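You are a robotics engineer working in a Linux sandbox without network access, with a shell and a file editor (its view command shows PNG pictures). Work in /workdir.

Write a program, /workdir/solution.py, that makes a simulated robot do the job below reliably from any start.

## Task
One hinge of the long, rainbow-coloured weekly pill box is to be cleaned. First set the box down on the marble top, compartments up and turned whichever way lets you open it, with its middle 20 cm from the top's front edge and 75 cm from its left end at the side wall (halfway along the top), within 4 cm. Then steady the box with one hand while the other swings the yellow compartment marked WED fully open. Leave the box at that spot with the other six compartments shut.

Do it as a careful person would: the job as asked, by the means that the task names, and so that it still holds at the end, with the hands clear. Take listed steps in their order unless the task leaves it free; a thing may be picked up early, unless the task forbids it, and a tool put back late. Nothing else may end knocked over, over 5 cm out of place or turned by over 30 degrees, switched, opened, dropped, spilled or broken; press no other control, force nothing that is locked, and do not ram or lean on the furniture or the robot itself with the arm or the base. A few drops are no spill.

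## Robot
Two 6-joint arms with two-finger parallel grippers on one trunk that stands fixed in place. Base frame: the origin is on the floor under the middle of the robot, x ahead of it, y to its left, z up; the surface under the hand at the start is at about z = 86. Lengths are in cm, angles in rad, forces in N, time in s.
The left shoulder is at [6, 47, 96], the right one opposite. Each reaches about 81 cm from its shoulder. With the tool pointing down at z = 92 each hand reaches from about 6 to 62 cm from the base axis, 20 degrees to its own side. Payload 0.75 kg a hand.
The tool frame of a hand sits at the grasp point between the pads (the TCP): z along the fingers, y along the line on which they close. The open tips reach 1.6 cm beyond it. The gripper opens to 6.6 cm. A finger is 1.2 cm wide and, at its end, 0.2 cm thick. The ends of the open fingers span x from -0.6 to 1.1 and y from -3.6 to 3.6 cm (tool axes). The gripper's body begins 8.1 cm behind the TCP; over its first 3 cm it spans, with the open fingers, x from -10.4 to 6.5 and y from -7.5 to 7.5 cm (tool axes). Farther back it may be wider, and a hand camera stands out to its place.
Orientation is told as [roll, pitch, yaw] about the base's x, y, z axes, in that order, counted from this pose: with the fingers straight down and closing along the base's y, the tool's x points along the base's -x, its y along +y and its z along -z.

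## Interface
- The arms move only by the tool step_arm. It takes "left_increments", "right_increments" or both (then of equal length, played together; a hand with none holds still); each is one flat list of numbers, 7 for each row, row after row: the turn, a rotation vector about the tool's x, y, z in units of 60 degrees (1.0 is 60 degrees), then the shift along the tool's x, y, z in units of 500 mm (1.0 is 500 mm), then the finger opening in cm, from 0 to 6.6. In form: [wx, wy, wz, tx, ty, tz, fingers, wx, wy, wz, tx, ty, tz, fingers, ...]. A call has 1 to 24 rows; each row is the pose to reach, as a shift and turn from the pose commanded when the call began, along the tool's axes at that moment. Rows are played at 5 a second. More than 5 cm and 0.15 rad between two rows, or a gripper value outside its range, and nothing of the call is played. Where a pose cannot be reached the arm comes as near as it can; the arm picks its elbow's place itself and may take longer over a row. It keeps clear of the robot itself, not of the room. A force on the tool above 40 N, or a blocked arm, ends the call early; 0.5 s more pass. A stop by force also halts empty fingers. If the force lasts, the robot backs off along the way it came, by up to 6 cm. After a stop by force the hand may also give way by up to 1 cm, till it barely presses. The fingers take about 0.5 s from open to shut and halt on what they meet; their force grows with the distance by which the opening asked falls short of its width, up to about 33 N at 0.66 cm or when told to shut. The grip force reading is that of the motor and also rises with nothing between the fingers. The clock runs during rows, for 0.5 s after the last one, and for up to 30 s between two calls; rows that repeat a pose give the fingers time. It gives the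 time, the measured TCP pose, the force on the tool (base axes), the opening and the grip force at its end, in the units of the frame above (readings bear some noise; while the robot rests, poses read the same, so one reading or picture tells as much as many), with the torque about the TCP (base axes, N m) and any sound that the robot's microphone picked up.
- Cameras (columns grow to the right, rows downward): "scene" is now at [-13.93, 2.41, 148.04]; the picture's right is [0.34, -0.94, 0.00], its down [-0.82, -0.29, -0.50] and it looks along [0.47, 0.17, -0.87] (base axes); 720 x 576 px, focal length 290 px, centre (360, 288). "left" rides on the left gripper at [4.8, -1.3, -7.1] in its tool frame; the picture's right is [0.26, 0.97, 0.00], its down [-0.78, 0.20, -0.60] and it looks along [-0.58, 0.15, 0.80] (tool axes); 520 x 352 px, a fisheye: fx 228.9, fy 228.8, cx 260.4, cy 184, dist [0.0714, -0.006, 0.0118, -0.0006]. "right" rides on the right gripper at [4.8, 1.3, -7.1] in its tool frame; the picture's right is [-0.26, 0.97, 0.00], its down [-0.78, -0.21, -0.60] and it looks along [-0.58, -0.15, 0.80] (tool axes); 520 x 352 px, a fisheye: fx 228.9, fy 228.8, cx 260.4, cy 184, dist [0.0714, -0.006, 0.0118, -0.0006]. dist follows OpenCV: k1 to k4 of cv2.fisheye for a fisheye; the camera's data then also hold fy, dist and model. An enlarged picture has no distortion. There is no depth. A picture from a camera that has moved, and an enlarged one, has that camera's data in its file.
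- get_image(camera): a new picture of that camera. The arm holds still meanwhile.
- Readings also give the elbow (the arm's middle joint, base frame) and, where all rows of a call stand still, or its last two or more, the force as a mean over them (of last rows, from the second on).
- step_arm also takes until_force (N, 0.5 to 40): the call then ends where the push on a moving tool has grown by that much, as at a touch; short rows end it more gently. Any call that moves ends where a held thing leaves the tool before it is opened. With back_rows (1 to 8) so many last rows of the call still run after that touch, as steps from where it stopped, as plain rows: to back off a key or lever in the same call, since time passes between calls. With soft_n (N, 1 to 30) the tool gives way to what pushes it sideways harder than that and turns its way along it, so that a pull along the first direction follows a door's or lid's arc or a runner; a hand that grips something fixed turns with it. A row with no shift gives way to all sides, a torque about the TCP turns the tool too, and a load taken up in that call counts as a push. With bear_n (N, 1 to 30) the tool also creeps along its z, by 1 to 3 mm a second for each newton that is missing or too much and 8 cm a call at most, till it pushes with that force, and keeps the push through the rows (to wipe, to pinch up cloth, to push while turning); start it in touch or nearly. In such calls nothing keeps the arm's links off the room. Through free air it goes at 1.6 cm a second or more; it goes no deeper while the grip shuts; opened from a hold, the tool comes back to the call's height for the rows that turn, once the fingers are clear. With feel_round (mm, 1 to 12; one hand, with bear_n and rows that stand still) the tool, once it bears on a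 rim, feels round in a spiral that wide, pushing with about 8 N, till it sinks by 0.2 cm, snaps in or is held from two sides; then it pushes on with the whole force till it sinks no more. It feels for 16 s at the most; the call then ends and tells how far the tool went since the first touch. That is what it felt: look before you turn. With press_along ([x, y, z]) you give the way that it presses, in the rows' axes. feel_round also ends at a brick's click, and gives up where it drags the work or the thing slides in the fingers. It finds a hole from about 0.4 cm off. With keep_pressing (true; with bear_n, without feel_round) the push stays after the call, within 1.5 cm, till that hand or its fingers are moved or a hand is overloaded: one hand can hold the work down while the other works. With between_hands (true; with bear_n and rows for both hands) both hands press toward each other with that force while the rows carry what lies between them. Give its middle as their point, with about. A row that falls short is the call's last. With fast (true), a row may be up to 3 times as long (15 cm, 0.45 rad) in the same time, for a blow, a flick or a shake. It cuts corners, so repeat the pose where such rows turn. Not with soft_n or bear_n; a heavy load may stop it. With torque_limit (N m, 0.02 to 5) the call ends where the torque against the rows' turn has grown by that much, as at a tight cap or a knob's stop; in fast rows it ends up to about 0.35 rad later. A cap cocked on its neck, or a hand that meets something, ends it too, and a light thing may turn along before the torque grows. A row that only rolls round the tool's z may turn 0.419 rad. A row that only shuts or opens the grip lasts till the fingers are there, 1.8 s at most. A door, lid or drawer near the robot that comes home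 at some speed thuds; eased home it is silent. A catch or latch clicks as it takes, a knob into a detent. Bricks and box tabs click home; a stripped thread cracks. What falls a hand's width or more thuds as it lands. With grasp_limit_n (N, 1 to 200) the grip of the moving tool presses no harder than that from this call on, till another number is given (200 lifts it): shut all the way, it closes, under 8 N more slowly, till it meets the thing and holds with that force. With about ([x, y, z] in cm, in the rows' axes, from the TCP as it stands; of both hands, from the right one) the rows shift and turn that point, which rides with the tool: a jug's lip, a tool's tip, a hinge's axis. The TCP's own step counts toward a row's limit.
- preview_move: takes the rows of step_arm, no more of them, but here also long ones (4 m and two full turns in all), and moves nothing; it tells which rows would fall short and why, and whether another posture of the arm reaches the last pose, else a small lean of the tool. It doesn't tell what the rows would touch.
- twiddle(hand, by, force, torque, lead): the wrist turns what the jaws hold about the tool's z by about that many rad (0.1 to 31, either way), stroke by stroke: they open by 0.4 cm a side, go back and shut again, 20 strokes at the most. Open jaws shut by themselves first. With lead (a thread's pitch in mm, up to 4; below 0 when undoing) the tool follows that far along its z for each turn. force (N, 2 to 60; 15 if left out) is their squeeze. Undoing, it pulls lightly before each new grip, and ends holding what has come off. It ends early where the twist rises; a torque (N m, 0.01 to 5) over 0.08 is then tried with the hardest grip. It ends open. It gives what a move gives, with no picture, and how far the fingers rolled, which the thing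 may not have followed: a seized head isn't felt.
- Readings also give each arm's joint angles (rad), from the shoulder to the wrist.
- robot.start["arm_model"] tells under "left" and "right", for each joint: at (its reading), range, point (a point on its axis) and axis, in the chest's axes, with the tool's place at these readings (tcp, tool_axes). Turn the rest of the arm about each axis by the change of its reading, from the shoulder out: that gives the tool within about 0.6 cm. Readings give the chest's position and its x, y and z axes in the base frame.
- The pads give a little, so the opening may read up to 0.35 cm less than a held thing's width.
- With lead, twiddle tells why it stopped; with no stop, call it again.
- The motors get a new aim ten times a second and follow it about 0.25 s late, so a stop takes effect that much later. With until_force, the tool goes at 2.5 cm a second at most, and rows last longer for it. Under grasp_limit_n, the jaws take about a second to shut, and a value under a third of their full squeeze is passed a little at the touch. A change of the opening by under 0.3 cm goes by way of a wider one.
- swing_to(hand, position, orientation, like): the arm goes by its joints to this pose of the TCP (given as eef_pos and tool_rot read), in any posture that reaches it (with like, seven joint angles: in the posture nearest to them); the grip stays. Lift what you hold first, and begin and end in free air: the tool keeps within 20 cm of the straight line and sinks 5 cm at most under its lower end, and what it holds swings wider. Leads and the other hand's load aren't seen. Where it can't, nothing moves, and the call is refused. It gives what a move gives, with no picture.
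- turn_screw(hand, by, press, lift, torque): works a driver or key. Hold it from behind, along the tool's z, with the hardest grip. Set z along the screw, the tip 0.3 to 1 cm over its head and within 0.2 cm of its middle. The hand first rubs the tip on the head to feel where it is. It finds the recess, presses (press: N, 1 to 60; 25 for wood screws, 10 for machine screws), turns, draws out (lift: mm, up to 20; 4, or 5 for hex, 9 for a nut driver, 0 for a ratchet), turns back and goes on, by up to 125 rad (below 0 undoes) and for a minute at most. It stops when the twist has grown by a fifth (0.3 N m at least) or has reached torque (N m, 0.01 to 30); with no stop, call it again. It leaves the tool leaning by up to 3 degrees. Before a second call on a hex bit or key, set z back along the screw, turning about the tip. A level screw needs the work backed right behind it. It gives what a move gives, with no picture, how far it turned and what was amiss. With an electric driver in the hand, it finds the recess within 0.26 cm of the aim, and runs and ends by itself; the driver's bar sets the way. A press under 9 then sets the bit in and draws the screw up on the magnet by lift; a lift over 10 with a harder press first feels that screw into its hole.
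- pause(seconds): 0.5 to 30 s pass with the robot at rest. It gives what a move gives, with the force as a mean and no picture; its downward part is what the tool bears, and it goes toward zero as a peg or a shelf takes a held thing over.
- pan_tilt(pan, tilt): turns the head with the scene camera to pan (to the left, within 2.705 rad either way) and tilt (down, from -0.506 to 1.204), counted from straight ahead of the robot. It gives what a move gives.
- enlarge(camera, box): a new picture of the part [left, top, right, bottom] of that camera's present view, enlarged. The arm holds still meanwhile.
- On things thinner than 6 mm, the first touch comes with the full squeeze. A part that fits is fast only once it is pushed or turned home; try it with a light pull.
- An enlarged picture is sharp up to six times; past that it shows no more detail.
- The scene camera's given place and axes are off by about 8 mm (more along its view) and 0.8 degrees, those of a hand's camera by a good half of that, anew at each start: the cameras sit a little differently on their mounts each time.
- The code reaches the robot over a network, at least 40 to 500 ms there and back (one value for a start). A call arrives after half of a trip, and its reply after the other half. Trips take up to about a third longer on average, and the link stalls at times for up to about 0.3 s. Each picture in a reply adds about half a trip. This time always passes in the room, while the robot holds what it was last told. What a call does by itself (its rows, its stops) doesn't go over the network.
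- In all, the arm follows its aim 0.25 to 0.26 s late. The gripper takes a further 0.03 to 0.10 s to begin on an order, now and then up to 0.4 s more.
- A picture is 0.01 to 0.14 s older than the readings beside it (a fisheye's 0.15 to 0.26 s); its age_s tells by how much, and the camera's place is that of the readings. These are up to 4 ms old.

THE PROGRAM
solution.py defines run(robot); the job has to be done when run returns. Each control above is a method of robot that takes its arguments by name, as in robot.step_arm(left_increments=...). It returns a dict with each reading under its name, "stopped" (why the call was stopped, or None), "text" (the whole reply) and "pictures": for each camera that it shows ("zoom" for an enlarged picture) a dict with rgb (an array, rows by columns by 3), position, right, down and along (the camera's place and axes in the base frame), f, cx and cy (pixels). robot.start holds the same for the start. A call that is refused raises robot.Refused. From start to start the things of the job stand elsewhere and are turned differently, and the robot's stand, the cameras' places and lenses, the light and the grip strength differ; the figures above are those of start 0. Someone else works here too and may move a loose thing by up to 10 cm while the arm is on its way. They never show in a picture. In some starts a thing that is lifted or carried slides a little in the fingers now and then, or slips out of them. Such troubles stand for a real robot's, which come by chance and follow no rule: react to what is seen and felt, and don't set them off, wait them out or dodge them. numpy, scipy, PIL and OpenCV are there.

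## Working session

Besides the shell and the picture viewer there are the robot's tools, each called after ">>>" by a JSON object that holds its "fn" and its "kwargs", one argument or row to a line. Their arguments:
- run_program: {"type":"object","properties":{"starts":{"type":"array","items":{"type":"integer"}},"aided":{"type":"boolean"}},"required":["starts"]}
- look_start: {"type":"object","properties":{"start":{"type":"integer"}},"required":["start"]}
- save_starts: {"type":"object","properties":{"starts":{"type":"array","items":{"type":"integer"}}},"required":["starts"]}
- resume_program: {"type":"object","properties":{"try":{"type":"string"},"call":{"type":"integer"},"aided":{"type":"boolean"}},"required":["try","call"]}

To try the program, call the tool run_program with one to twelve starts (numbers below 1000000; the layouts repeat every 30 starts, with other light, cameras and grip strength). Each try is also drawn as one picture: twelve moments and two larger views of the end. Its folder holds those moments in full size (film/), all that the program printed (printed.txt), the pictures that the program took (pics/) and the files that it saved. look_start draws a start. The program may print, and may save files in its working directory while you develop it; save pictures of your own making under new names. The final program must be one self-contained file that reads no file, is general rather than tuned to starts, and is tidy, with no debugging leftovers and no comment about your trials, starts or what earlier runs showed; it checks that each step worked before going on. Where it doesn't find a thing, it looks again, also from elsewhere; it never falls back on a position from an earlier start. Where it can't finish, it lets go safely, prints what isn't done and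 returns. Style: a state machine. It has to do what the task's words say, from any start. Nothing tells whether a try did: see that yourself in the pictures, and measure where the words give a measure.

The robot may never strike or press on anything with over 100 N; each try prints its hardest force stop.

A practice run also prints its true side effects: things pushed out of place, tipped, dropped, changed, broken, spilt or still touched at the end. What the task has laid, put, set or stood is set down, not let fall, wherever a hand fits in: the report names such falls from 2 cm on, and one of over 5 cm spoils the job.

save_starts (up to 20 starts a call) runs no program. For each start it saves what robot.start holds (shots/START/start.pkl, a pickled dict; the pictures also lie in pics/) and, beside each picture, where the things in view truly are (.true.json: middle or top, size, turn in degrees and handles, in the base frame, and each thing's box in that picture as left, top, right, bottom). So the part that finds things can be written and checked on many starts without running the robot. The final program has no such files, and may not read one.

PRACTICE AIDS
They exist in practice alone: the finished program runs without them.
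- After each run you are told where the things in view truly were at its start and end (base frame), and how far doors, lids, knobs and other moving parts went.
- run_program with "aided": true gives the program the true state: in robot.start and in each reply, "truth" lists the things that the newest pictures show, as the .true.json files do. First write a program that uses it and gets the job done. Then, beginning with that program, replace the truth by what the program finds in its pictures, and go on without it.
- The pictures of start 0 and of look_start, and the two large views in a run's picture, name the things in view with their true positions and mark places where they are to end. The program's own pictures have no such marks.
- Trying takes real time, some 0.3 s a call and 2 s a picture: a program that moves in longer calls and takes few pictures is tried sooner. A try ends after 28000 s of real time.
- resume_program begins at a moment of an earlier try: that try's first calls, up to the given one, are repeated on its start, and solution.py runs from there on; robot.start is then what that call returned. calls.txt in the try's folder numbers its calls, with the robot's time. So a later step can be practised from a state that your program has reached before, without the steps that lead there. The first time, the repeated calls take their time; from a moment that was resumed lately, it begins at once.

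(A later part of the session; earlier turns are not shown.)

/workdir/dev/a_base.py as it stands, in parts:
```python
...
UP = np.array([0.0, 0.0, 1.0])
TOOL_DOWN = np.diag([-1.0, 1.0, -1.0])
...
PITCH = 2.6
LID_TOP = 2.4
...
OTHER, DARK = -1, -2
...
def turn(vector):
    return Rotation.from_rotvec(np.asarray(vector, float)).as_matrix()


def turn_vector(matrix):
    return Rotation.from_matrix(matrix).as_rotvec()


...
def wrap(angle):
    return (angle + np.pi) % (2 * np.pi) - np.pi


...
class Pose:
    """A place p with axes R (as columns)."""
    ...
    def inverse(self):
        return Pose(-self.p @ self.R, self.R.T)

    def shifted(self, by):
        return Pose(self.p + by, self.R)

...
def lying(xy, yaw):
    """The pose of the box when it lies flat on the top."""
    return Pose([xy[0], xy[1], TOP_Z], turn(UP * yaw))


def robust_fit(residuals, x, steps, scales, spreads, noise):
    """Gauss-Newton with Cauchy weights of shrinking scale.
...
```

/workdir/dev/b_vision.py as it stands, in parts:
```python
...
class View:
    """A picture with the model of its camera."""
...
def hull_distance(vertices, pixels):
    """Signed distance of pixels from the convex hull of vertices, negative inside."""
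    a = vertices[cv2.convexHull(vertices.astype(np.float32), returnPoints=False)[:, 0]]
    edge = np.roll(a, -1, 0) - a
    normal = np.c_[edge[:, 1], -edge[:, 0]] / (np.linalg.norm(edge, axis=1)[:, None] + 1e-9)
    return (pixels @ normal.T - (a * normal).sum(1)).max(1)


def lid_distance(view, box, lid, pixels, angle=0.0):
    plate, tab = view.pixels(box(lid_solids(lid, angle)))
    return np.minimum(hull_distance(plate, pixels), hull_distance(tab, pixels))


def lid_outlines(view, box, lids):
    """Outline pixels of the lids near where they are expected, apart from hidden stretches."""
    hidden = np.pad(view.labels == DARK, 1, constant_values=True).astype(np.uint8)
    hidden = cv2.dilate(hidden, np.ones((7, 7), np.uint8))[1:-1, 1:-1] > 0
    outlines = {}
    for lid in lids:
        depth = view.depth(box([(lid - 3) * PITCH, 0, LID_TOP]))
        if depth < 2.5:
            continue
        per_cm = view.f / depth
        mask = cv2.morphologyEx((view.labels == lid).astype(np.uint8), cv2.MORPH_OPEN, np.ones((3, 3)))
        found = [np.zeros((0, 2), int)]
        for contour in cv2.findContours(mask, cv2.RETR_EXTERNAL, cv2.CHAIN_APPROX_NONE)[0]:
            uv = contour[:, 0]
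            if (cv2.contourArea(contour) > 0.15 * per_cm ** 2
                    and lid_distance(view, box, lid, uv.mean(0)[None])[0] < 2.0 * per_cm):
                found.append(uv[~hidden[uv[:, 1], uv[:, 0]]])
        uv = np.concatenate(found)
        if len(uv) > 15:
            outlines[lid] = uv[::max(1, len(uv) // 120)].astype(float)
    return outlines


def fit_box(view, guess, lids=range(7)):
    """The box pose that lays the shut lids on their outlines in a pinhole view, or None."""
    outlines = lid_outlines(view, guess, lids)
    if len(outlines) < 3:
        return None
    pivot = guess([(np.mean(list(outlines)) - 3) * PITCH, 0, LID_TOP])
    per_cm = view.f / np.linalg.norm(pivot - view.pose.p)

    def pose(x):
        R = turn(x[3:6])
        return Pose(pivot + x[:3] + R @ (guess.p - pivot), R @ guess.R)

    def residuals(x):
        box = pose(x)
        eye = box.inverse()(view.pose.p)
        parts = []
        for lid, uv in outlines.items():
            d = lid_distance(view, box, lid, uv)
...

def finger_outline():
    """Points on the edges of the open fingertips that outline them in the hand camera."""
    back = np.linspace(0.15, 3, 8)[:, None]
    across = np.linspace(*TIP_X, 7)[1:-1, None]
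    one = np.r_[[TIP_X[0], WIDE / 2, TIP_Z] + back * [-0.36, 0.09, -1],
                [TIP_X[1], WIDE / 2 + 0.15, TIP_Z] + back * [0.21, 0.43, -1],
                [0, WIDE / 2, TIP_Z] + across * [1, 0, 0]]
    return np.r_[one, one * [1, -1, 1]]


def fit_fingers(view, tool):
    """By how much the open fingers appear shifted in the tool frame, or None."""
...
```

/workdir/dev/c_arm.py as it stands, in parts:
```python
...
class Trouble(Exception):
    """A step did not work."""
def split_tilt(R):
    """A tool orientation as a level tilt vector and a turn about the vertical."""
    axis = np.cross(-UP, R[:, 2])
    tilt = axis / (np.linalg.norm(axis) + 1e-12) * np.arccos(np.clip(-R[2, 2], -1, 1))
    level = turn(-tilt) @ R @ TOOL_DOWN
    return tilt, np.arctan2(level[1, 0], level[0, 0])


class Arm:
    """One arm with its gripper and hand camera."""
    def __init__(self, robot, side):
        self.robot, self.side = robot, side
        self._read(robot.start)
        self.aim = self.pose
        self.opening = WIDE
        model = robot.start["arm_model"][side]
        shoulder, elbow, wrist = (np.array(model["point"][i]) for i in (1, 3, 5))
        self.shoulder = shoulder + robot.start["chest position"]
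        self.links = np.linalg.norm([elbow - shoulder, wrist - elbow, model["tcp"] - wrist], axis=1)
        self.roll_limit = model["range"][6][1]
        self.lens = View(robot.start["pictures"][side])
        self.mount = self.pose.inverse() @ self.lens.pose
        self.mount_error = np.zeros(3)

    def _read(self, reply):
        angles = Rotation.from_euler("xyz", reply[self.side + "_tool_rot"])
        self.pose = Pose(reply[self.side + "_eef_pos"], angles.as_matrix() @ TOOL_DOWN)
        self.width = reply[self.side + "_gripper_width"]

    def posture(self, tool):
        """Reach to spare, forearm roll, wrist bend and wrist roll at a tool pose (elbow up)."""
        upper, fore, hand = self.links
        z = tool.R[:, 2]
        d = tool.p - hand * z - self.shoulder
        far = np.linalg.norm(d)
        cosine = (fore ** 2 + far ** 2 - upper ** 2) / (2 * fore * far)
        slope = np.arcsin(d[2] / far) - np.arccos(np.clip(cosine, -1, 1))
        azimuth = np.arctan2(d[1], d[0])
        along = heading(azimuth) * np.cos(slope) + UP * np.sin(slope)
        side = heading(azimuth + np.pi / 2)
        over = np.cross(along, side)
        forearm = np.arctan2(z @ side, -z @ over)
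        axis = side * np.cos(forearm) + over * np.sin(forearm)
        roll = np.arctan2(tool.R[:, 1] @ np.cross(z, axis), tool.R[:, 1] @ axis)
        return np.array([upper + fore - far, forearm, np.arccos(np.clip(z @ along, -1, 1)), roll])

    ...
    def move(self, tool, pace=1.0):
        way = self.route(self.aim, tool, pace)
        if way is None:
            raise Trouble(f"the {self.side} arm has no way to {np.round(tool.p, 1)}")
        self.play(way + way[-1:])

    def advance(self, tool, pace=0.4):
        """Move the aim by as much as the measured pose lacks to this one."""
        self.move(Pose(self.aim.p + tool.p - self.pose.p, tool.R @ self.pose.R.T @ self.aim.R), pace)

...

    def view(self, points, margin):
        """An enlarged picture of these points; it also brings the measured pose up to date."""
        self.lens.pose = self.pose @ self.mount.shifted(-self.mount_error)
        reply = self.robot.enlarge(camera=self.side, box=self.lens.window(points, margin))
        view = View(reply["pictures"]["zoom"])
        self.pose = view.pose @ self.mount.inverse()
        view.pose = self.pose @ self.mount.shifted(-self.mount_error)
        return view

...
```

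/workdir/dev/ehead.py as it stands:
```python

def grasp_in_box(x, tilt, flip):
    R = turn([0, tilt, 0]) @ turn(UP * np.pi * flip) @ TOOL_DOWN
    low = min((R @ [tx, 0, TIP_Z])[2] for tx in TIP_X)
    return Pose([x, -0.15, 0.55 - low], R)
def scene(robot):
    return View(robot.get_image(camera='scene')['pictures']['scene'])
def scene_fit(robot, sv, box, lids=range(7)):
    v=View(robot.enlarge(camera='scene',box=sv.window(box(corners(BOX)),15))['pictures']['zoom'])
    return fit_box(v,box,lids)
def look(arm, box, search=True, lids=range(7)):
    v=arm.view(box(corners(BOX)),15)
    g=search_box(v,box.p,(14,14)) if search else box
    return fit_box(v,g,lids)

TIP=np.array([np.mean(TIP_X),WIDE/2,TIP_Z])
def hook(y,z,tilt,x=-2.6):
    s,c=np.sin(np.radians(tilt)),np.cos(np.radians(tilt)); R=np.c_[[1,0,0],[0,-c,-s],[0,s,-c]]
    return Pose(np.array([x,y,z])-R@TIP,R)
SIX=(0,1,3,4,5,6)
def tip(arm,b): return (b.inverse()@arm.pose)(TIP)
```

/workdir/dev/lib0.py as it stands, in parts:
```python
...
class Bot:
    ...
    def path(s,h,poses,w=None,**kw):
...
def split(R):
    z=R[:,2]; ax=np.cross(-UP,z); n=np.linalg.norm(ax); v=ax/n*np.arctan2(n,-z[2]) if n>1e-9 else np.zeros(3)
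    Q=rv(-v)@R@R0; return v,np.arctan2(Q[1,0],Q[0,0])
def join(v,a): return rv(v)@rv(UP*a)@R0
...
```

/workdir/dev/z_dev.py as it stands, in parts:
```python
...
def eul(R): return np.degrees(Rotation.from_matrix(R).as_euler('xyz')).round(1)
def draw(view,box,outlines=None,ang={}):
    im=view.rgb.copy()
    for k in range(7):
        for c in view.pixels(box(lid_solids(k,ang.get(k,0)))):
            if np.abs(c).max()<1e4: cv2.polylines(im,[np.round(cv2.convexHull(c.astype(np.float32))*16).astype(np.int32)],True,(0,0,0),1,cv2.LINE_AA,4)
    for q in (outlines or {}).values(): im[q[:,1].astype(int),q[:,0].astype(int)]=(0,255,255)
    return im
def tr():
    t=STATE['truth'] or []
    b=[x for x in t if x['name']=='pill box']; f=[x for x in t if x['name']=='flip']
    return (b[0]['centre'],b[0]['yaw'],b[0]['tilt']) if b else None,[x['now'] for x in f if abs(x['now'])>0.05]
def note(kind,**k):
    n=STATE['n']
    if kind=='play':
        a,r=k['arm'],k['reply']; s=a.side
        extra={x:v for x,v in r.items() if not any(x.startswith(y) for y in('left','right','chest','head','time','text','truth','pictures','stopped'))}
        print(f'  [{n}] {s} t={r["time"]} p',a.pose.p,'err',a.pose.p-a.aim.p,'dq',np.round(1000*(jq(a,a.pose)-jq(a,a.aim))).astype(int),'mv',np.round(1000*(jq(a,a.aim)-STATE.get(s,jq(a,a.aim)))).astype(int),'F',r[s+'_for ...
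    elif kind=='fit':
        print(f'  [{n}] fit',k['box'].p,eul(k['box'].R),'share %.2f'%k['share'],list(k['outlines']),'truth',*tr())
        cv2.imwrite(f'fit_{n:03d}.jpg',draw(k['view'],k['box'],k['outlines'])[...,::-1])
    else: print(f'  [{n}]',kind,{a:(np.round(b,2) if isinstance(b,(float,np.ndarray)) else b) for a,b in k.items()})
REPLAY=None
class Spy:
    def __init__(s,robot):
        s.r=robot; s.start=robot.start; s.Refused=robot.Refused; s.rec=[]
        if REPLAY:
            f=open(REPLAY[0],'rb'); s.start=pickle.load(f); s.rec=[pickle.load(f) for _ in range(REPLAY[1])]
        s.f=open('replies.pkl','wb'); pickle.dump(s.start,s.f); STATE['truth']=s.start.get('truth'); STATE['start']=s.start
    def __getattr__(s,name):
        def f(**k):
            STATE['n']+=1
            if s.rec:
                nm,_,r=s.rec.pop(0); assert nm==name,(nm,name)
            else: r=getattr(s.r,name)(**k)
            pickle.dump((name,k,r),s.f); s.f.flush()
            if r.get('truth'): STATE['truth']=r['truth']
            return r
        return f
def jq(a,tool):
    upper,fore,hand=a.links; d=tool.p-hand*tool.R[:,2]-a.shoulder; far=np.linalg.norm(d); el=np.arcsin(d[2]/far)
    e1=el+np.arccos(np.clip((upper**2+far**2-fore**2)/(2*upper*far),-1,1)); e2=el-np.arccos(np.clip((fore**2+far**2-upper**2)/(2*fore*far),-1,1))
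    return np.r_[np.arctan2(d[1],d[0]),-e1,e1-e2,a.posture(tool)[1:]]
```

View /workdir/pics/a.png

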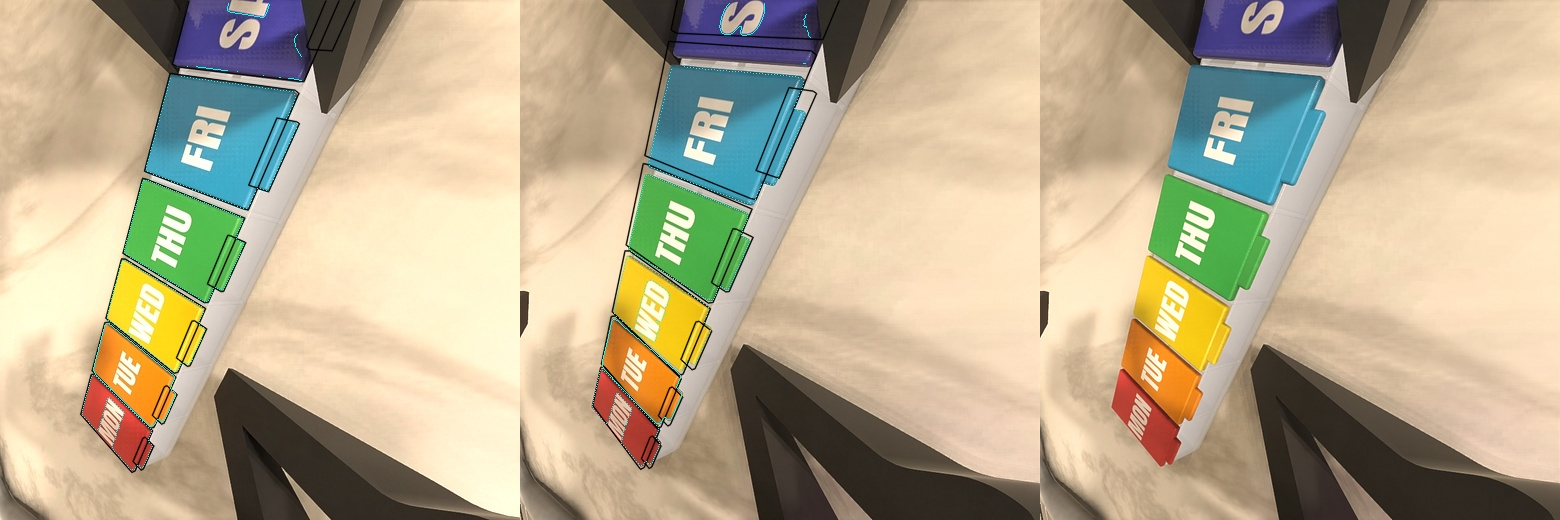

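```bash
cd /workdir/dev; python3 - <<'E'
s=open('b_vision.py').read()
a=s.index('def lid_outlines'); b=s.index('def finger_outline')
s=s[:a]+'''def lid_outlines(view, box, lids):
    """Per lid: its outline's pixels, without lettering and hidden stretches, and pixels per cm."""
    hidden = np.pad(view.labels == DARK, 1, constant_values=True).astype(np.uint8)
    hidden = cv2.dilate(hidden, np.ones((7, 7), np.uint8))[1:-1, 1:-1] > 0
    outlines = {}
    for lid in lids:
        depth = view.depth(box([(lid - 3) * PITCH, 0, LID_TOP]))
        if depth < 2.5:
            continue
        per_cm = view.f / depth
        mask = cv2.morphologyEx((view.labels == lid).astype(np.uint8), cv2.MORPH_OPEN, np.ones((3, 3)))
        found = [contour[:, 0] for contour in cv2.findContours(mask, cv2.RETR_EXTERNAL, cv2.CHAIN_APPROX_NONE)[0]
                 if cv2.contourArea(contour) > 0.15 * per_cm ** 2
                 and lid_distance(view, box, lid, contour.mean(0))[0] < 2.0 * per_cm]
        if not found:
            continue
        uv = np.concatenate(found)
        uv = uv[(hull_distance(uv, uv) > -0.25 * per_cm) & ~hidden[uv[:, 1], uv[:, 0]]]
        uv = uv[::max(1, round(per_cm / 10))]
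        if len(uv) > 15:
            outlines[lid] = uv.astype(float), per_cm
    return outlines


def fit_box(view, guess, lids=range(7)):
    """The box pose that lays the shut lids on their outlines in a pinhole view, or None."""
    outlines = lid_outlines(view, guess, lids)
    if len(outlines) < 3:
        return None
    pivot = guess([(np.mean(list(outlines)) - 3) * PITCH, 0, LID_TOP])

    def pose(x):
        R = turn(x[3:6])
        return Pose(pivot + x[:3] + R @ (guess.p - pivot), R @ guess.R)

    def residuals(x):
        box = pose(x)
        eye = box.inverse()(view.pose.p)
        parts = []
        for lid, (uv, per_cm) in outlines.items():
            d = lid_distance(view, box, lid, uv)
            side = eye[0] - (lid - 3) * PITCH
            nearer = lid + int(np.sign(side))
            if abs(side) > PITCH / 2 and nearer in lids:
                d = np.maximum(d, -lid_distance(view, box, nearer, uv))
            parts.append((d + 0.8 + x[6]) / per_cm)
        return np.concatenate(parts)

    best, box = 0.55, None
    for widest in (0.5, 0.1, 1.5):
        x = robust_fit(residuals, np.zeros(7), [0.005] * 3 + [0.001] * 3 + [0.1],
                       np.maximum(0.03, widest * 0.8 ** np.arange(22)), [2, 2, 2, 0.15, 0.15, 0.2, 0.3], 1.5)
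        share = np.mean(np.abs(residuals(x)) < 0.06)
        if share > best:
            best, box = share, pose(x)
        if best > 0.85:
            break
    note("fit", view=view, box=box or guess, outlines=outlines, share=best)
    return box


'''+s[b:]
open('b_vision.py','w').write(s)
s=open('z_dev.py').read()
s=s.replace("for q in (outlines or {}).values():","for q,_ in (outlines or {}).values():")
open('z_dev.py','w').write(s)
E
cat > t4.py <<'E'
import sys,time
for f in('a_base.py','b_vision.py','c_arm.py','z_dev.py'): exec(open(f).read())
last={}
def note(kind,**k): last.update(k)
def replies(p):
    f=open(p,'rb'); out=[pickle.load(f)]
    while True:
        try: out.append(pickle.load(f))
        except EOFError: return out
if __name__=='__main__':
  rng=np.random.default_rng(0)
  R=replies(sys.argv[1])
  for n,(nm,k,r) in list(enumerate(R))[1:]:
    if nm!='enlarge' or n<3: continue
    v=View(r['pictures']['zoom']); t=[x for x in r['truth'] if x['name']=='pill box']
    if not t: continue
    t=t[0]; g=Pose(np.array(t['centre'])-[0,0,1.1],turn(UP*np.radians(t['yaw']))); t0=time.time(); b=fit_box(v,g); dt=time.time()-t0
    if b is None: print(n,k['camera'],'none'); continue
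    sh=last['share']; E=[]
    for i in range(6):
        c=fit_box(v,Pose(b.p+rng.normal(0,.6,3),turn(rng.normal(0,.04,3))@b.R))
        E.append(np.nan if c is None else np.linalg.norm(c([-2.6,-2.4,2])-b([-2.6,-2.4,2])))
    print(n,k['camera'],b.p,eul(b.R),'%.2f %.2fs'%(sh,dt),np.array(E))
E
sed -i 's/^if __name__.*/if sys.argv[0].endswith("t4.py"):/' t4.py; python3 t4.py ../runs/007_start14/replies.pkl
```

```text
5 scene [44.82  3.32 86.4 ] [   0.7   -0.1 -117.3] 0.99 2.37s [0. 0. 0. 0. 0. 0.]
8 right [43.96  3.67 87.24] [  -1.3    1.3 -116.6] 0.97 2.14s [0. 0. 0. 0. 0. 0.]
12 right [44.06  3.62 87.28] [  -1.3    1.4 -116.8] 0.94 1.08s [0.01 0.   0.01 0.   0.   0.01]
17 right [44.11  3.52 87.23] [  -1.2    1.3 -116.9] 0.90 1.08s [0.01 0.01 0.   0.01 0.   0.01]
19 right [44.17  3.54 87.23] [  -1.3    1.4 -117. ] 0.90 1.29s [0. 0. 0. 0. 0. 0.]
21 right [43.97  3.29 90.19] [  -2.    -1.1 -117.1] 0.88 2.39s [0. 0. 0. 0. 0. 0.]
25 right [47.56 -9.86 88.8 ] [  -2.2   -0.9 -118. ] 0.88 0.63s [0. 0. 0. 0. 0. 0.]
28 right [47.84 -9.81 87.17] [  -0.9    1.7 -118.5] 0.90 0.93s [0. 0. 0. 0. 0. 0.]
30 right [47.79 -9.6  87.17] [  -0.8    1.8 -118.3] 0.97 0.87s [0. 0. 0. 0. 0. 0.]
32 right [ 47.97 -10.09  87.32] [  -0.1    1.5 -119.1] 0.94 2.77s [0. 0. 0. 0. 0. 0.]
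34 right [ 47.97 -10.14  87.29] [  -0.1    1.4 -119.2] 0.90 2.09s [0. 0. 0. 0. 0. 0.]
39 scene [48.51 -9.98 86.52] [   0.6   -0.  -118.5] 0.95 1.73s [0.02 0.   0.01 0.02 0.   0.  ]
41 right [ 47.79 -10.31  87.24] [   0.4    1.4 -118.5] 0.65 2.18s [0.31 0.3  0.31 0.31 0.31 0.3 ]
42 scene [48.55 -9.97 86.5 ] [   0.8   -0.1 -118.6] 0.95 1.53s [0.02 0.   0.02 0.   0.   0.  ]
45 left [ 46.81 -11.89  86.83] [   2.6    1.8 -121.1] 0.99 1.47s [0. 0. 0. 0. 0. 0.]
47 left [ 46.38 -12.02  86.8 ] [   2.3    1.2 -121.7] 0.97 1.97s [0.04 0.04 0.04 0.04 0.04 0.04]
50 left [ 46.33 -11.95  86.67] [   2.2    1.4 -121.5] 0.97 1.26s [0.02 0.02 0.02 0.02 0.03 0.02]
```

```bash
cd /workdir/dev; python3 - <<'E'
s=open('z_dev.py').read()
s=s.replace("""                nm,_,r=s.rec.pop(0); assert nm==name,(nm,name)
""","""                nm,k,r=s.rec.pop(0); assert nm==name,(nm,name); STATE['rows']=k
""").replace("""        a,r=k['arm'],k['reply']; s=a.side
""","""        a,r=k['arm'],k['reply']; s=a.side
        if 'rows' in STATE:
            w=np.array(STATE.pop('rows')[s+'_increments'][-7:]); a.aim=STATE.get('aim'+s,a.aim)@Pose(w[3:6]*50,turn(w[:3]*np.pi/3)) if 'aim'+s in STATE else a.aim
        STATE['aim'+s]=a.aim
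""").replace("            else: r=getattr(s.r,name)(**k)","            else: r=getattr(s.r,name)(**k); STATE.pop('rows',0)")
open('z_dev.py','w').write(s)
s=open('b_vision.py').read()
open('b_vision.py','w').write(s)
s=open('a_base.py').read()
open('a_base.py','w').write(s)
E
cat > probe.py <<'E'
def run(robot):
    import os
    print(os.getcwd(), os.listdir('.'), os.path.exists('/workdir/runs/007_start14/replies.pkl'), list(robot.start.keys()))
E
cp probe.py ../solution.py; tail -3 ../runs/007_start14/calls.txt
```

```text
48 72.0 s step_arm
49 73.3 s step_arm
50 73.6 s enlarge
```

>>> {"fn": "resume_program", "kwargs": {
  "try": "007_start14",
  "call": 49,
  "aided": true
}}

```text
start 14: the program ran to its end; ended at 72 s after 0 calls; force stops 0; side effects: pill box is still touched; pill box/sat is still touched; picture: runs/008_start14/film.png
truly, at the start (base frame, cm): pill box middle [43.9, 3.4, 87.1], turned -118.0 degrees; marble top top [63.5, -10.0, 86.0], turned -90.0 degrees; flip middle [45.0, 5.7, 88.4], turned to -0.0 degrees (shut 0.0, open 125.0); flip middle [40.2, -3.5, 88.4], turned to -0.0 degrees (shut 0.0, open 125.0); flip middle [41.4, -1.2, 88.4], turned to -0.0 degrees (shut 0.0, open 125.0); flip middle [42.6, 1.1, 88.4], turned to -0.0 degrees (shut 0.0, open 125.0); flip middle [43.8, 3.4, 88.4], turned to -0.0 degrees (shut 0.0, open 125.0); flip middle [46.2, 8.0, 88.4], turned to -0.0 degrees (shut 0.0, open 125.0); flip middle [47.4, 10.4, 88.4], turned to -0.0 degrees (shut 0.0, open 125.0)
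truly, at the end (base frame, cm): pill box middle [47.6, -9.8, 87.1], turned -118.0 degrees; marble top top [63.5, -10.0, 86.0], turned -90.0 degrees; flip middle [48.7, -7.5, 88.4], turned to -0.0 degrees (shut 0.0, open 125.0); flip middle [45.0, -14.4, 88.4], turned to -0.0 degrees (shut 0.0, open 125.0); flip middle [46.3, -12.1, 88.4], turned to -0.0 degrees (shut 0.0, open 125.0); flip middle [43.8, -16.7, 88.4], turned to -0.0 degrees (shut 0.0, open 125.0); flip middle [49.9, -5.2, 88.5], turned to -0.0 degrees (shut 0.0, open 125.0); flip middle [47.5, -9.8, 88.4], turned to -0.0 degrees (shut 0.0, open 125.0); flip middle [51.2, -2.9, 88.5], turned to -0.0 degrees (shut 0.0, open 125.0); sponge middle [62.0, -32.0, 87.6]; squeegee middle [67.0, 10.0, 87.2], turned -90.0 degrees; toothbrush middle [79.5, -11.0, 86.8], turned -87.0 degrees; plastic cup middle [64.0, -45.0, 91.0], turned -90.0 degrees; bud vase middle [78.0, -30.0, 93.5], turned -90.0 degrees; glass spray middle [90.0, -4.0, 99.5], turned -55.0 degrees; glass spray trigger middle [87.9, -1.0, 108.5], turned to -0.0 degrees (shut 0.0, open 20.0)
truly, parts that move: flip turns from 0 (shut) to 125 (open) degrees: -0 at the start, -0 to -0 on the way, -0 at the end; flip turns from 0 (shut) to 125 (open) degrees: -0 at the start, -0 to -0 on the way, -0 at the end; flip turns from 0 (shut) to 125 (open) degrees: -0 at the start, -0 to -0 on the way, -0 at the end; flip turns from 0 (shut) to 125 (open) degrees: -0 at the start, -0 to -0 on the way, -0 at the end; flip turns from 0 (shut) to 125 (open) degrees: -0 at the start, -0 to -0 on the way, -0 at the end; flip turns from 0 (shut) to 125 (open) degrees: -0 at the start, -0 to -0 on the way, -0 at the end; flip turns from 0 (shut) to 125 (open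) degrees: -0 at the start, -0 to -0 on the way, -0 at the end; glass spray trigger turns from 0 (shut) to 20 (open) degrees: -0 at the start, -0 to -0 on the way, -0 at the end
/workdir/runs/008_start14 ['.link', 'solution.py', 'printed.txt'] True ['stopped', 'text', 'time', 'left_eef_pos', 'left_tool_rot', 'left_force', 'left_ft_torque', 'left_gripper_width', 'left_finger_force', 'left_joint angles', 'left_elbow', 'right_eef_pos', 'right_tool_rot', 'right_force', 'right_ft_torque', 'right_gripper_width', 'right_finger_force', 'right_joint angles', 'right_elbow', "left joints allow a turn about the tool's z of", 'chest position', 'chest axes', 'head pan, tilt', 'truth', 'pictures', 'arm_model']
```

```bash
cd /workdir/dev; python3 - <<'E'
s=open('z_dev.py').read()
a=s.index("        if 'rows' in STATE"); b=s.index("        extra=")
s=s[:a]+s[b:]
a=s.index('REPLAY=None'); b=s.index('def jq')
s=s[:a]+'''class Spy:
    def __init__(s,robot):
        s.r=robot; s.start=robot.start; s.Refused=robot.Refused
        s.f=open('replies.pkl','wb'); pickle.dump(s.start,s.f); STATE['truth']=s.start.get('truth')
    def __getattr__(s,name):
        def f(**k):
            STATE['n']+=1; r=getattr(s.r,name)(**k)
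            pickle.dump((name,k,r),s.f); s.f.flush()
            if r.get('truth'): STATE['truth']=r['truth']
            return r
        return f
def restore(robot,path,n):
    f=open(path,'rb'); st=pickle.load(f); robot.start=st; arms={s:Arm(robot,s) for s in('left','right')}; done=set(); sv=None
    for i in range(n):
        nm,k,r=pickle.load(f)
        if nm=='enlarge' and k['camera'] in arms and k['camera'] not in done:
            a=arms[k['camera']]; v=View(r['pictures']['zoom']); a.mount_error=fit_fingers(v,v.pose@a.mount.inverse()); done.add(a.side)
        if nm=='get_image' and k['camera']=='scene': sv=View(r['pictures']['scene'])
        for s,a in arms.items():
            if s+'_eef_pos' in r: a._read(r)
            if s+'_increments' in k:
                w=np.array(k[s+'_increments'][-7:]); a.aim=a.aim@Pose(w[3:6]*50,turn(w[:3]*np.pi/3)); a.opening=w[6]
                if r['stopped']: a.aim=a.pose
    return arms['left'],arms['right'],sv
'''+s[b:]
open('z_dev.py','w').write(s)
E
cat > e5.py <<'E'
def run(robot):
    robot=Spy(robot); L,A,sv=restore(robot,'/workdir/runs/007_start14/replies.pkl',49)
    b=lying((46.3,-12),np.radians(-121)).shifted(UP*.7); b=look(L,b,False,SIX); print('tip',tip(L,b))
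    L.advance(b@hook(-2.0,1.3,52),0.2); b=look(L,b,False,SIX); print('tip',tip(L,b))
    L.advance(b@hook(-2.0,1.5,52),0.2); b=look(L,b,False,SIX); print('tip',tip(L,b))
    for k in range(9):
        L.move(L.aim.shifted(UP*0.4),0.2); b=look(L,b,False,SIX); print('tip',tip(L,b))
E
cat a_base.py b_vision.py c_arm.py z_dev.py ehead.py e5.py > ../solution.py
```

```text
(no output)
```

>>> {"fn": "resume_program", "kwargs": {
  "try": "007_start14",
  "call": 49,
  "aided": true
}}

```text
start 14: the program ran to its end; ended at 104 s after 23 calls; force stops 0; side effects: pill box is still touched; pill box/wed is still touched; pill box/sat is still touched; picture: runs/009_start14/film.png
truly, at the start (base frame, cm): pill box middle [43.9, 3.4, 87.1], turned -118.0 degrees; marble top top [63.5, -10.0, 86.0], turned -90.0 degrees; flip middle [45.0, 5.7, 88.4], turned to -0.0 degrees (shut 0.0, open 125.0); flip middle [40.2, -3.5, 88.4], turned to -0.0 degrees (shut 0.0, open 125.0); flip middle [41.4, -1.2, 88.4], turned to -0.0 degrees (shut 0.0, open 125.0); flip middle [42.6, 1.1, 88.4], turned to -0.0 degrees (shut 0.0, open 125.0); flip middle [43.8, 3.4, 88.4], turned to -0.0 degrees (shut 0.0, open 125.0); flip middle [46.2, 8.0, 88.4], turned to -0.0 degrees (shut 0.0, open 125.0); flip middle [47.4, 10.4, 88.4], turned to -0.0 degrees (shut 0.0, open 125.0)
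truly, at the end (base frame, cm): pill box middle [47.7, -9.9, 87.1], turned -118.0 degrees; marble top top [63.5, -10.0, 86.0], turned -90.0 degrees; flip middle [48.9, -7.6, 88.8], turned to 8.8 degrees (shut 0.0, open 125.0); flip middle [45.2, -14.5, 88.4], turned to -0.0 degrees (shut 0.0, open 125.0); flip middle [46.4, -12.2, 88.5], turned to -0.0 degrees (shut 0.0, open 125.0); flip middle [44.0, -16.8, 88.4], turned to -0.0 degrees (shut 0.0, open 125.0); flip middle [50.1, -5.3, 88.5], turned to -0.0 degrees (shut 0.0, open 125.0); flip middle [47.7, -9.9, 88.5], turned to -0.0 degrees (shut 0.0, open 125.0); flip middle [51.4, -3.0, 88.5], turned to -0.0 degrees (shut 0.0, open 125.0); sponge middle [62.0, -32.0, 87.6]; squeegee middle [67.0, 10.0, 87.2], turned -90.0 degrees; toothbrush middle [79.5, -11.0, 86.8], turned -87.0 degrees; plastic cup middle [64.0, -45.0, 91.0], turned -90.0 degrees; bud vase middle [78.0, -30.0, 93.5], turned -90.0 degrees; glass spray middle [90.0, -4.0, 99.5], turned -55.0 degrees; glass spray trigger middle [87.9, -1.0, 108.5], turned to -0.0 degrees (shut 0.0, open 20.0)
truly, parts that move: flip turns from 0 (shut) to 125 (open) degrees: -0 at the start, -0 to -0 on the way, -0 at the end; flip turns from 0 (shut) to 125 (open) degrees: -0 at the start, -0 to -0 on the way, -0 at the end; flip turns from 0 (shut) to 125 (open) degrees: -0 at the start, -0 to -0 on the way, -0 at the end; flip turns from 0 (shut) to 125 (open) degrees: -0 at the start, -0 to -0 on the way, -0 at the end; flip turns from 0 (shut) to 125 (open) degrees: -0 at the start, -0 to -0 on the way, -0 at the end; flip turns from 0 (shut) to 125 (open) degrees: -0 at the start, -0 to -0 on the way, -0 at the end; flip turns from 0 (shut) to 125 (open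) degrees: -0 at the start, -0 to -0 on the way, -0 at the end; flip turns from 0 (shut) to 125 (open) degrees: -0 at the start, -0 to -0 on the way, -0 at the end
8.64 91.66] err [-0.27  0.02 -0.58] dq [-4  6  3 -4  7 -1] mv [  0  -5  -4 -11   6  13] F [-8.4, 15.7, -1.2] w 6.6 0.2 sp 5.4 b 0.60  
  [9] fit [ 46.51 -11.83  86.61] [   2.     1.6 -120.8] share 0.98 [0, 1, 3, 4, 5] truth ([47.7, -9.9, 87.1], -118.0, 1) []
tip [-2.63 -2.18  1.39]
  [10] left t=87.0 p [46.58 -8.68 91.89] err [-0.22 -0.02 -0.75] dq [ -3  10  -3 -13   7   9] mv [  0  -5  -5 -11   6  13] F [-9.0, 17.1, -2.8] w 6.6 0.0 sp 5.3 b 0.61  
  [11] fit [ 46.53 -11.81  86.61] [   2.2    1.6 -120.8] share 0.98 [0, 1, 3, 4, 5] truth ([47.7, -9.9, 87.1], -118.0, 1) []
tip [-2.57 -2.15  1.62]
  [12] left t=90.0 p [46.58 -8.65 91.9 ] err [-0.22  0.01 -1.14] dq [-3 15  2 -3  4 -4] mv [  0  -5  -5 -10   6  13] F [-3.0, 7.8, -3.3] w 6.6 0.0 sp 5.3 b 0.61  
  [13] fit [ 46.57 -11.82  86.63] [   2.     1.7 -120.7] share 0.96 [0, 1, 3, 4, 5] truth ([47.7, -9.9, 87.1], -118.0, 1) []
tip [-2.59 -2.19  1.63]
  [14] left t=92.8 p [46.59 -8.64 92.07] err [-0.21  0.02 -1.37] dq [-3 19  0 -5  5  2] mv [  0  -5  -5 -10   7  13] F [-5.0, 10.2, -4.3] w 6.6 0.0 sp 5.2 b 0.62  
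  [15] fit [ 46.59 -11.81  86.64] [   2.     1.7 -120.7] share 0.98 [0, 1, 3, 4, 5] truth ([47.7, -9.9, 87.1], -118.0, 1) []
tip [-2.6  -2.19  1.79]
  [16] left t=96.0 p [46.58 -8.65 92.24] err [-0.22  0.01 -1.6 ] dq [-3 23 -1 -5  6 -1] mv [  0  -4  -5 -10   7  13] F [-4.9, 9.8, -4.5] w 6.6 0.0 sp 5.1 b 0.62  
  [17] fit [ 46.64 -11.78  86.62] [   2.     1.8 -120.6] share 0.94 [0, 1, 3, 4, 5] truth ([47.7, -9.9, 87.1], -118.0, 1) [0.1]
tip [-2.58 -2.22  1.97]
  [18] left t=99.2 p [46.59 -8.59 92.35] err [-0.21  0.07 -1.89] dq [-3 27 -2 -8  9  1] mv [  0  -4  -6 -10   7  12] F [-6.6, 13.1, -5.3] w 6.6 0.0 sp 5.0 b 0.63  
  [19] fit [ 46.67 -11.77  86.61] [   1.9    1.8 -120.5] share 0.94 [0, 1, 3, 4, 5] truth ([47.7, -9.9, 87.1], -118.0, 1) [0.6]
tip [-2.6  -2.28  2.08]
  [20] left t=101.5 p [46.61 -8.61 92.55] err [-0.19  0.05 -2.09] dq [ -2  31  -4 -10  10   6] mv [  0  -4  -6 -10   7  12] F [-5.7, 12.2, -7.4] w 6.6 0.0 sp 4.9 b 0.64  
  [21] fit [ 46.7  -11.76  86.65] [   1.7    2.  -120.5] share 0.99 [0, 1, 3, 4] truth ([47.7, -9.9, 87.2], -118.0, 1) [2.5]
tip [-2.59 -2.3   2.24]
  [22] left t=103.7 p [46.66 -8.71 92.93] err [-0.14 -0.05 -2.11] dq [ -2  34  -9 -10   9   4] mv [  0  -4  -6 -10   7  12] F [-3.7, 8.4, -6.3] w 6.6 0.0 sp 4.8 b 0.65  
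  [23] fit [ 46.73 -11.73  86.68] [   1.8    1.9 -120.5] share 0.93 [0, 1, 3, 4, 5] truth ([47.7, -9.9, 87.1], -118.0, 1) [8.4]
tip [-2.5  -2.22  2.63]
```

```bash
cd /workdir/dev; python3 - <<'E'
s=open('c_arm.py').read()
a=s.index('    def posture'); b=s.index('    def view(')
s=s[:a]+'''    def spare(self, tool):
        """How much farther the arm could stretch than it must for this tool pose."""
        upper, fore, hand = self.links
        return upper + fore - np.linalg.norm(tool.p - hand * tool.R[:, 2] - self.shoulder)

    def joints(self, tool):
        """Waist, shoulder, elbow, forearm roll, wrist bend and wrist roll for a tool pose."""
        upper, fore, hand = self.links
        y, z = tool.R[:, 1], tool.R[:, 2]
        d = tool.p - hand * z - self.shoulder
        far = np.linalg.norm(d)
        waist, rise = np.arctan2(d[1], d[0]), np.arcsin(d[2] / far)
        first = rise + np.arccos(np.clip((upper ** 2 + far ** 2 - fore ** 2) / (2 * upper * far), -1, 1))
        second = rise - np.arccos(np.clip((fore ** 2 + far ** 2 - upper ** 2) / (2 * fore * far), -1, 1))
        along, side, over = (turn(UP * waist) @ turn([0, -second, 0])).T
        forearm = np.arctan2(z @ side, -z @ over)
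        axis = side * np.cos(forearm) + over * np.sin(forearm)
        return np.array([waist, -first, first - second, forearm, np.arccos(np.clip(z @ along, -1, 1)),
                         np.arctan2(y @ np.cross(z, axis), y @ axis)])

    def tool(self, joints):
        """The tool pose for these joint angles."""
        p, R = self.shoulder, np.eye(3)
        for angle, axis, link in zip(joints, (2, 1, 1, 0, 1, 0), (0, *self.links[:2], 0, self.links[2], 0)):
            R = R @ turn(angle * np.eye(3)[axis])
            p = p + link * R[:, 0]
        return Pose(p, R @ turn([0, np.pi / 2, 0]))

    def reaches(self, tool, spare):
        """Whether the arm has this much reach to spare and its wrist stays clear of its limits."""
        forearm, bend, roll = self.joints(tool)[3:]
        slack = min(spare, 3.0) * 0.05
        return (self.spare(tool) > spare and abs(forearm) < 2.2 and 0.08 + slack < bend < 2.1
                and abs(roll) < self.roll_limit - 0.03 - slack)

    def route(self, start, end, pace=1.0):
        """Poses on a straight way from start to end within the joints' ranges, or None."""
        (tilt0, yaw0), (tilt1, yaw1) = split_tilt(start.R), split_tilt(end.R)
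        short = wrap(yaw1 - yaw0)
        for swing in (short, short - np.copysign(2 * np.pi, short)):
            count = max(np.linalg.norm(end.p - start.p) / 2.0,
                        (abs(swing) + np.linalg.norm(tilt1 - tilt0)) / 0.1)
            way = [Pose(start.p + s * (end.p - start.p),
                        turn(tilt0 + s * (tilt1 - tilt0)) @ turn(UP * (yaw0 + s * swing)) @ TOOL_DOWN)
                   for s in np.linspace(0, 1, int(count / pace) + 2)]
            rolls = [self.joints(tool)[5] for tool in way]
            if np.abs(np.diff(rolls)).max() < 1.5 and all(self.reaches(tool, 0.3) for tool in way[1:]):
                return way[1:]
        return None

    def play(self, aims, **options):
        """Command these poses in turn."""
        even, last = [], self.aim
        for aim in aims:
            step = last.inverse() @ aim
            spin = turn_vector(step.R)
            count = int(max(np.linalg.norm(step.p) / 4.8, np.linalg.norm(spin) / 0.145)) + 1
            even += [last @ Pose(step.p * k / count, turn(spin * k / count)) for k in range(1, count + 1)]
            last = aim
        for first in range(0, len(even), 24):
            part = even[first:first + 24]
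            rows = []
            for aim in part:
                step = self.aim.inverse() @ aim
                rows += [*turn_vector(step.R) / (np.pi / 3), *step.p / 50, self.opening]
            reply = self.robot.step_arm(**{self.side + "_increments": [float(v) for v in rows]}, **options)
            self._read(reply)
            self.aim = part[-1]
            note("play", arm=self, reply=reply)
            if reply["stopped"]:
                self.aim = self.pose
                raise Trouble(f"the {self.side} arm was stopped: {reply['stopped']}")

    def follow(self, way, learn=True):
        """Take the measured pose along these poses.

        Friction makes each joint trail its command, so the command leads it by
        what that joint last trailed by when it turned the same way.
        """
        start = last = self.joints(self.pose)
        lead = self.joints(self.aim) - last
        run, aims = np.zeros(6), []
        for tool in way:
            joints = self.joints(tool)
            step = joints - last
            moving = np.abs(step) > 0.001
            run = np.where(moving & (run * step < 0), step, run + step * moving)
            lead = np.where(moving, np.where(step > 0, *self.leads), lead)
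            if not aims:
                aims.append(self.tool(last + lead))
            aims.append(self.tool(joints + lead))
            last = joints
        self.play(aims + aims[-1:])
        reached = self.joints(self.pose)
        trail = np.clip(self.joints(self.aim) - reached, -0.06, 0.06)
        for leads, sign in zip(self.leads, (1, -1)):
            fresh = learn & (run * sign > 0.004)
            leads[fresh] += 0.7 * (trail - leads)[fresh]
        note("follow", err=self.pose.p - way[-1].p, leads=(self.leads * 1000).round().astype(int).tolist())

    def move(self, tool, pace=1.0, learn=True):
        way = self.route(self.pose, tool, pace)
        if way is None:
            raise Trouble(f"the {self.side} arm has no way to {np.round(tool.p, 1)}")
        self.follow(way, learn)

    def settle(self, tool, within=0.25, pace=0.4):
        """Move to a pose and make up for what is then missing."""
        for _ in range(3):
            self.move(tool, pace)
            if np.linalg.norm(tool.p - self.pose.p) < within:
                break

    def grip(self, opening, **options):
        self.opening = opening
        self.play([self.aim] * 3, **options)

'''+s[b:]
s=s.replace('''        self.mount_error = np.zeros(3)

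    def _read''','''        self.mount_error = np.zeros(3)
        self.leads = np.array([[0.003, 0.008, 0.008, 0.008, 0.006, 0.008],
                               [-0.003, -0.03, -0.006, -0.008, -0.008, -0.008]])

    def _read''')
open('c_arm.py','w').write(s)
s=open('z_dev.py').read()
s=s[:s.index('def jq')]+'def jq(a,t): return a.joints(t)\n'
s=s.replace("tuple(a.posture(a.pose)[[0,2]])","(a.spare(a.pose),a.joints(a.pose)[4])")
open('z_dev.py','w').write(s)
E
cat > t5.py <<'E'
exec(open('t4.py').read().split('if sys.argv')[0]); exec(open('ehead.py').read())
class R: start=pickle.load(open('../shots/0/start.pkl','rb'))
L,A=Arm(R,'left'),Arm(R,'right')
t=Pose([40,0,95],turn([.2,-.3,.5])@TOOL_DOWN); u=L.tool(L.joints(t)); print(u.p,eul(u.R@t.R.T))
for g in((47.5,-10),(47.5,-5),(42.5,-10),(42.5,-5)):
    for yaw in(-110,-118,-125,-140,-155,-165):
        B=lying(g,np.radians(yaw)); o=[]
        for t in(32,38): o.append('H%d b%.2f'%(t,A.joints(B@grasp_in_box(5.2,np.radians(t),1))[4]))
        for y,z,t in((-4,1.3,52),(4,4.9,55),(4,4.9,62),(4,4.9,70)):
            T=B@hook(y,z,t); q=L.joints(T); o.append('O%d sp%.1f b%.2f f%.1f r%.1f'%(t,L.spare(T),q[4],q[3],q[5]))
        print(g,yaw,' | '.join(o))
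E
python3 t5.py
cat > e5.py <<'E'
def run(robot):
    robot=Spy(robot); L,A,sv=restore(robot,'/workdir/runs/007_start14/replies.pkl',49)
    b=lying((46.3,-12),np.radians(-121)).shifted(UP*.7); b=look(L,b,False,SIX); print('tip',tip(L,b))
    for y,z,t in((-2.0,1.4,52),(-2.0,2.7,52),(-1.6,3.5,53),(-.7,4.4,56),(.7,4.9,59),(2.1,5,62),(3,4.9,64),(3.8,4.8,65),(2.5,5,62),(0,6,58)):
        L.move(b@hook(y,z,t),0.3); b=look(L,b,False,SIX); print('tip',tip(L,b),(y,z))
    scene_fit(robot,sv,lying((47.5,-10),np.radians(-118)),SIX)
E
cat a_base.py b_vision.py c_arm.py z_dev.py ehead.py e5.py > ../solution.py
```

```text
[39.13  1.55 94.47] [ 0.  0. -0.]
(47.5, -10) -110 H32 b0.63 | H38 b0.56 | O52 sp6.4 b0.72 f0.9 r-2.9 | O55 sp0.5 b0.89 f0.7 r-2.5 | O62 sp2.2 b0.73 f1.0 r-2.8 | O70 sp3.8 b0.67 f1.3 r-3.1
(47.5, -10) -118 H32 b0.53 | H38 b0.44 | O52 sp7.7 b0.56 f0.9 r-2.8 | O55 sp1.1 b0.75 f0.6 r-2.3 | O62 sp2.9 b0.57 f0.9 r-2.7 | O70 sp4.6 b0.50 f1.4 r-3.1
(47.5, -10) -125 H32 b0.46 | H38 b0.34 | O52 sp8.4 b0.43 f0.8 r-2.6 | O55 sp1.4 b0.65 f0.5 r-2.2 | O62 sp3.3 b0.45 f0.8 r-2.5 | O70 sp5.1 b0.35 f1.4 r-3.1
(47.5, -10) -140 H32 b0.40 | H38 b0.24 | O52 sp8.7 b0.26 f0.1 r-1.7 | O55 sp1.2 b0.58 f0.0 r-1.6 | O62 sp3.2 b0.30 f0.1 r-1.7 | O70 sp5.1 b0.04 f0.9 r-2.5
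(47.5, -10) -155 H32 b0.50 | H38 b0.39 | O52 sp7.3 b0.40 f-0.7 r-0.7 | O55 sp0.1 b0.78 f-0.3 r-1.2 | O62 sp2.0 b0.45 f-0.6 r-0.9 | O70 sp3.9 b0.29 f-1.2 r-0.2
(47.5, -10) -165 H32 b0.62 | H38 b0.54 | O52 sp5.4 b0.60 f-0.8 r-0.5 | O55 sp-1.2 b0.90 f-0.5 r-0.9 | O62 sp0.6 b0.67 f-0.7 r-0.7 | O70 sp2.4 b0.52 f-1.2 r-0.2
(47.5, -5) -110 H32 b0.64 | H38 b0.54 | O52 sp10.7 b0.62 f1.1 r-3.0 | O55 sp4.7 b0.68 f0.9 r-2.7 | O62 sp6.4 b0.60 f1.2 r-3.0 | O70 sp8.0 b0.61 f1.6 r2.9
(47.5, -5) -118 H32 b0.55 | H38 b0.43 | O52 sp11.9 b0.46 f1.1 r-2.9 | O55 sp5.1 b0.55 f0.7 r-2.5 | O62 sp7.0 b0.44 f1.1 r-2.9 | O70 sp8.8 b0.45 f1.7 r2.8
(47.5, -5) -125 H32 b0.49 | H38 b0.34 | O52 sp12.5 b0.32 f1.0 r-2.7 | O55 sp5.3 b0.45 f0.6 r-2.3 | O62 sp7.3 b0.31 f1.1 r-2.7 | O70 sp9.2 b0.31 f1.9 r2.7
(47.5, -5) -140 H32 b0.47 | H38 b0.31 | O52 sp12.5 b0.15 f-0.1 r-1.4 | O55 sp5.0 b0.38 f-0.1 r-1.5 | O62 sp7.0 b0.15 f-0.1 r-1.4 | O70 sp9.0 b0.11 f-2.9 r1.4
(47.5, -5) -155 H32 b0.59 | H38 b0.48 | O52 sp10.8 b0.38 f-0.9 r-0.4 | O55 sp3.7 b0.53 f-0.6 r-0.9 | O62 sp5.6 b0.38 f-1.0 r-0.5 | O70 sp7.5 b0.34 f-1.7 r0.2
(47.5, -5) -165 H32 b0.72 | H38 b0.64 | O52 sp8.8 b0.58 f-1.0 r-0.3 | O55 sp2.4 b0.71 f-0.7 r-0.7 | O62 sp4.1 b0.58 f-1.0 r-0.3 | O70 sp5.8 b0.54 f-1.5 r0.1
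(42.5, -10) -110 H32 b0.54 | H38 b0.48 | O52 sp8.5 b0.75 f1.0 r-3.0 | O55 sp3.0 b0.82 f0.9 r-2.7 | O62 sp4.6 b0.74 f1.1 r-3.0 | O70 sp6.1 b0.73 f1.4 r3.0
(42.5, -10) -118 H32 b0.45 | H38 b0.35 | O52 sp9.9 b0.59 f1.0 r-3.0 | O55 sp3.7 b0.68 f0.8 r-2.6 | O62 sp5.4 b0.58 f1.1 r-2.9 | O70 sp7.1 b0.56 f1.5 r3.0
(42.5, -10) -125 H32 b0.38 | H38 b0.25 | O52 sp10.9 b0.45 f1.0 r-2.8 | O55 sp4.0 b0.57 f0.7 r-2.4 | O62 sp5.9 b0.44 f1.1 r-2.8 | O70 sp7.7 b0.42 f1.6 r2.9
(42.5, -10) -140 H32 b0.36 | H38 b0.21 | O52 sp11.6 b0.20 f0.5 r-2.1 | O55 sp4.1 b0.43 f0.2 r-1.8 | O62 sp6.1 b0.20 f0.5 r-2.1 | O70 sp8.1 b0.13 f2.2 r2.5
(42.5, -10) -155 H32 b0.50 | H38 b0.41 | O52 sp10.5 b0.29 f-0.7 r-0.7 | O55 sp3.2 b0.50 f-0.4 r-1.1 | O62 sp5.2 b0.29 f-0.7 r-0.8 | O70 sp7.1 b0.22 f-1.7 r0.2
(42.5, -10) -165 H32 b0.62 | H38 b0.58 | O52 sp8.9 b0.48 f-0.9 r-0.4 | O55 sp2.1 b0.65 f-0.6 r-0.8 | O62 sp3.9 b0.48 f-0.9 r-0.5 | O70 sp5.7 b0.42 f-1.5 r0.1
(42.5, -5) -110 H32 b0.54 | H38 b0.45 | O52 sp13.0 b0.66 f1.1 r3.1 | O55 sp7.3 b0.68 f1.0 r-2.9 | O62 sp9.0 b0.65 f1.3 r3.1 | O70 sp10.5 b0.68 f1.6 r2.8
(42.5, -5) -118 H32 b0.46 | H38 b0.33 | O52 sp14.4 b0.50 f1.2 r-3.1 | O55 sp7.9 b0.54 f0.9 r-2.7 | O62 sp9.7 b0.49 f1.3 r-3.1 | O70 sp11.5 b0.53 f1.8 r2.7
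(42.5, -5) -125 H32 b0.42 | H38 b0.26 | O52 sp15.2 b0.36 f1.2 r-3.0 | O55 sp8.2 b0.43 f0.8 r-2.5 | O62 sp10.1 b0.35 f1.3 r-3.1 | O70 sp12.0 b0.40 f2.0 r2.6
(42.5, -5) -140 H32 b0.43 | H38 b0.29 | O52 sp15.7 b0.09 f0.5 r-2.1 | O55 sp8.1 b0.28 f0.1 r-1.7 | O62 sp10.1 b0.07 f0.7 r-2.3 | O70 sp12.1 b0.20 f2.9 r1.8
(42.5, -5) -155 H32 b0.58 | H38 b0.50 | O52 sp14.3 b0.28 f-1.1 r-0.3 | O55 sp7.0 b0.39 f-0.6 r-0.8 | O62 sp9.0 b0.27 f-1.2 r-0.3 | O70 sp10.9 b0.31 f-2.0 r0.6
(42.5, -5) -165 H32 b0.72 | H38 b0.66 | O52 sp12.4 b0.48 f-1.1 r-0.2 | O55 sp5.8 b0.55 f-0.8 r-0.6 | O62 sp7.6 b0.46 f-1.2 r-0.2 | O70 sp9.4 b0.48 f-1.7 r0.3
```

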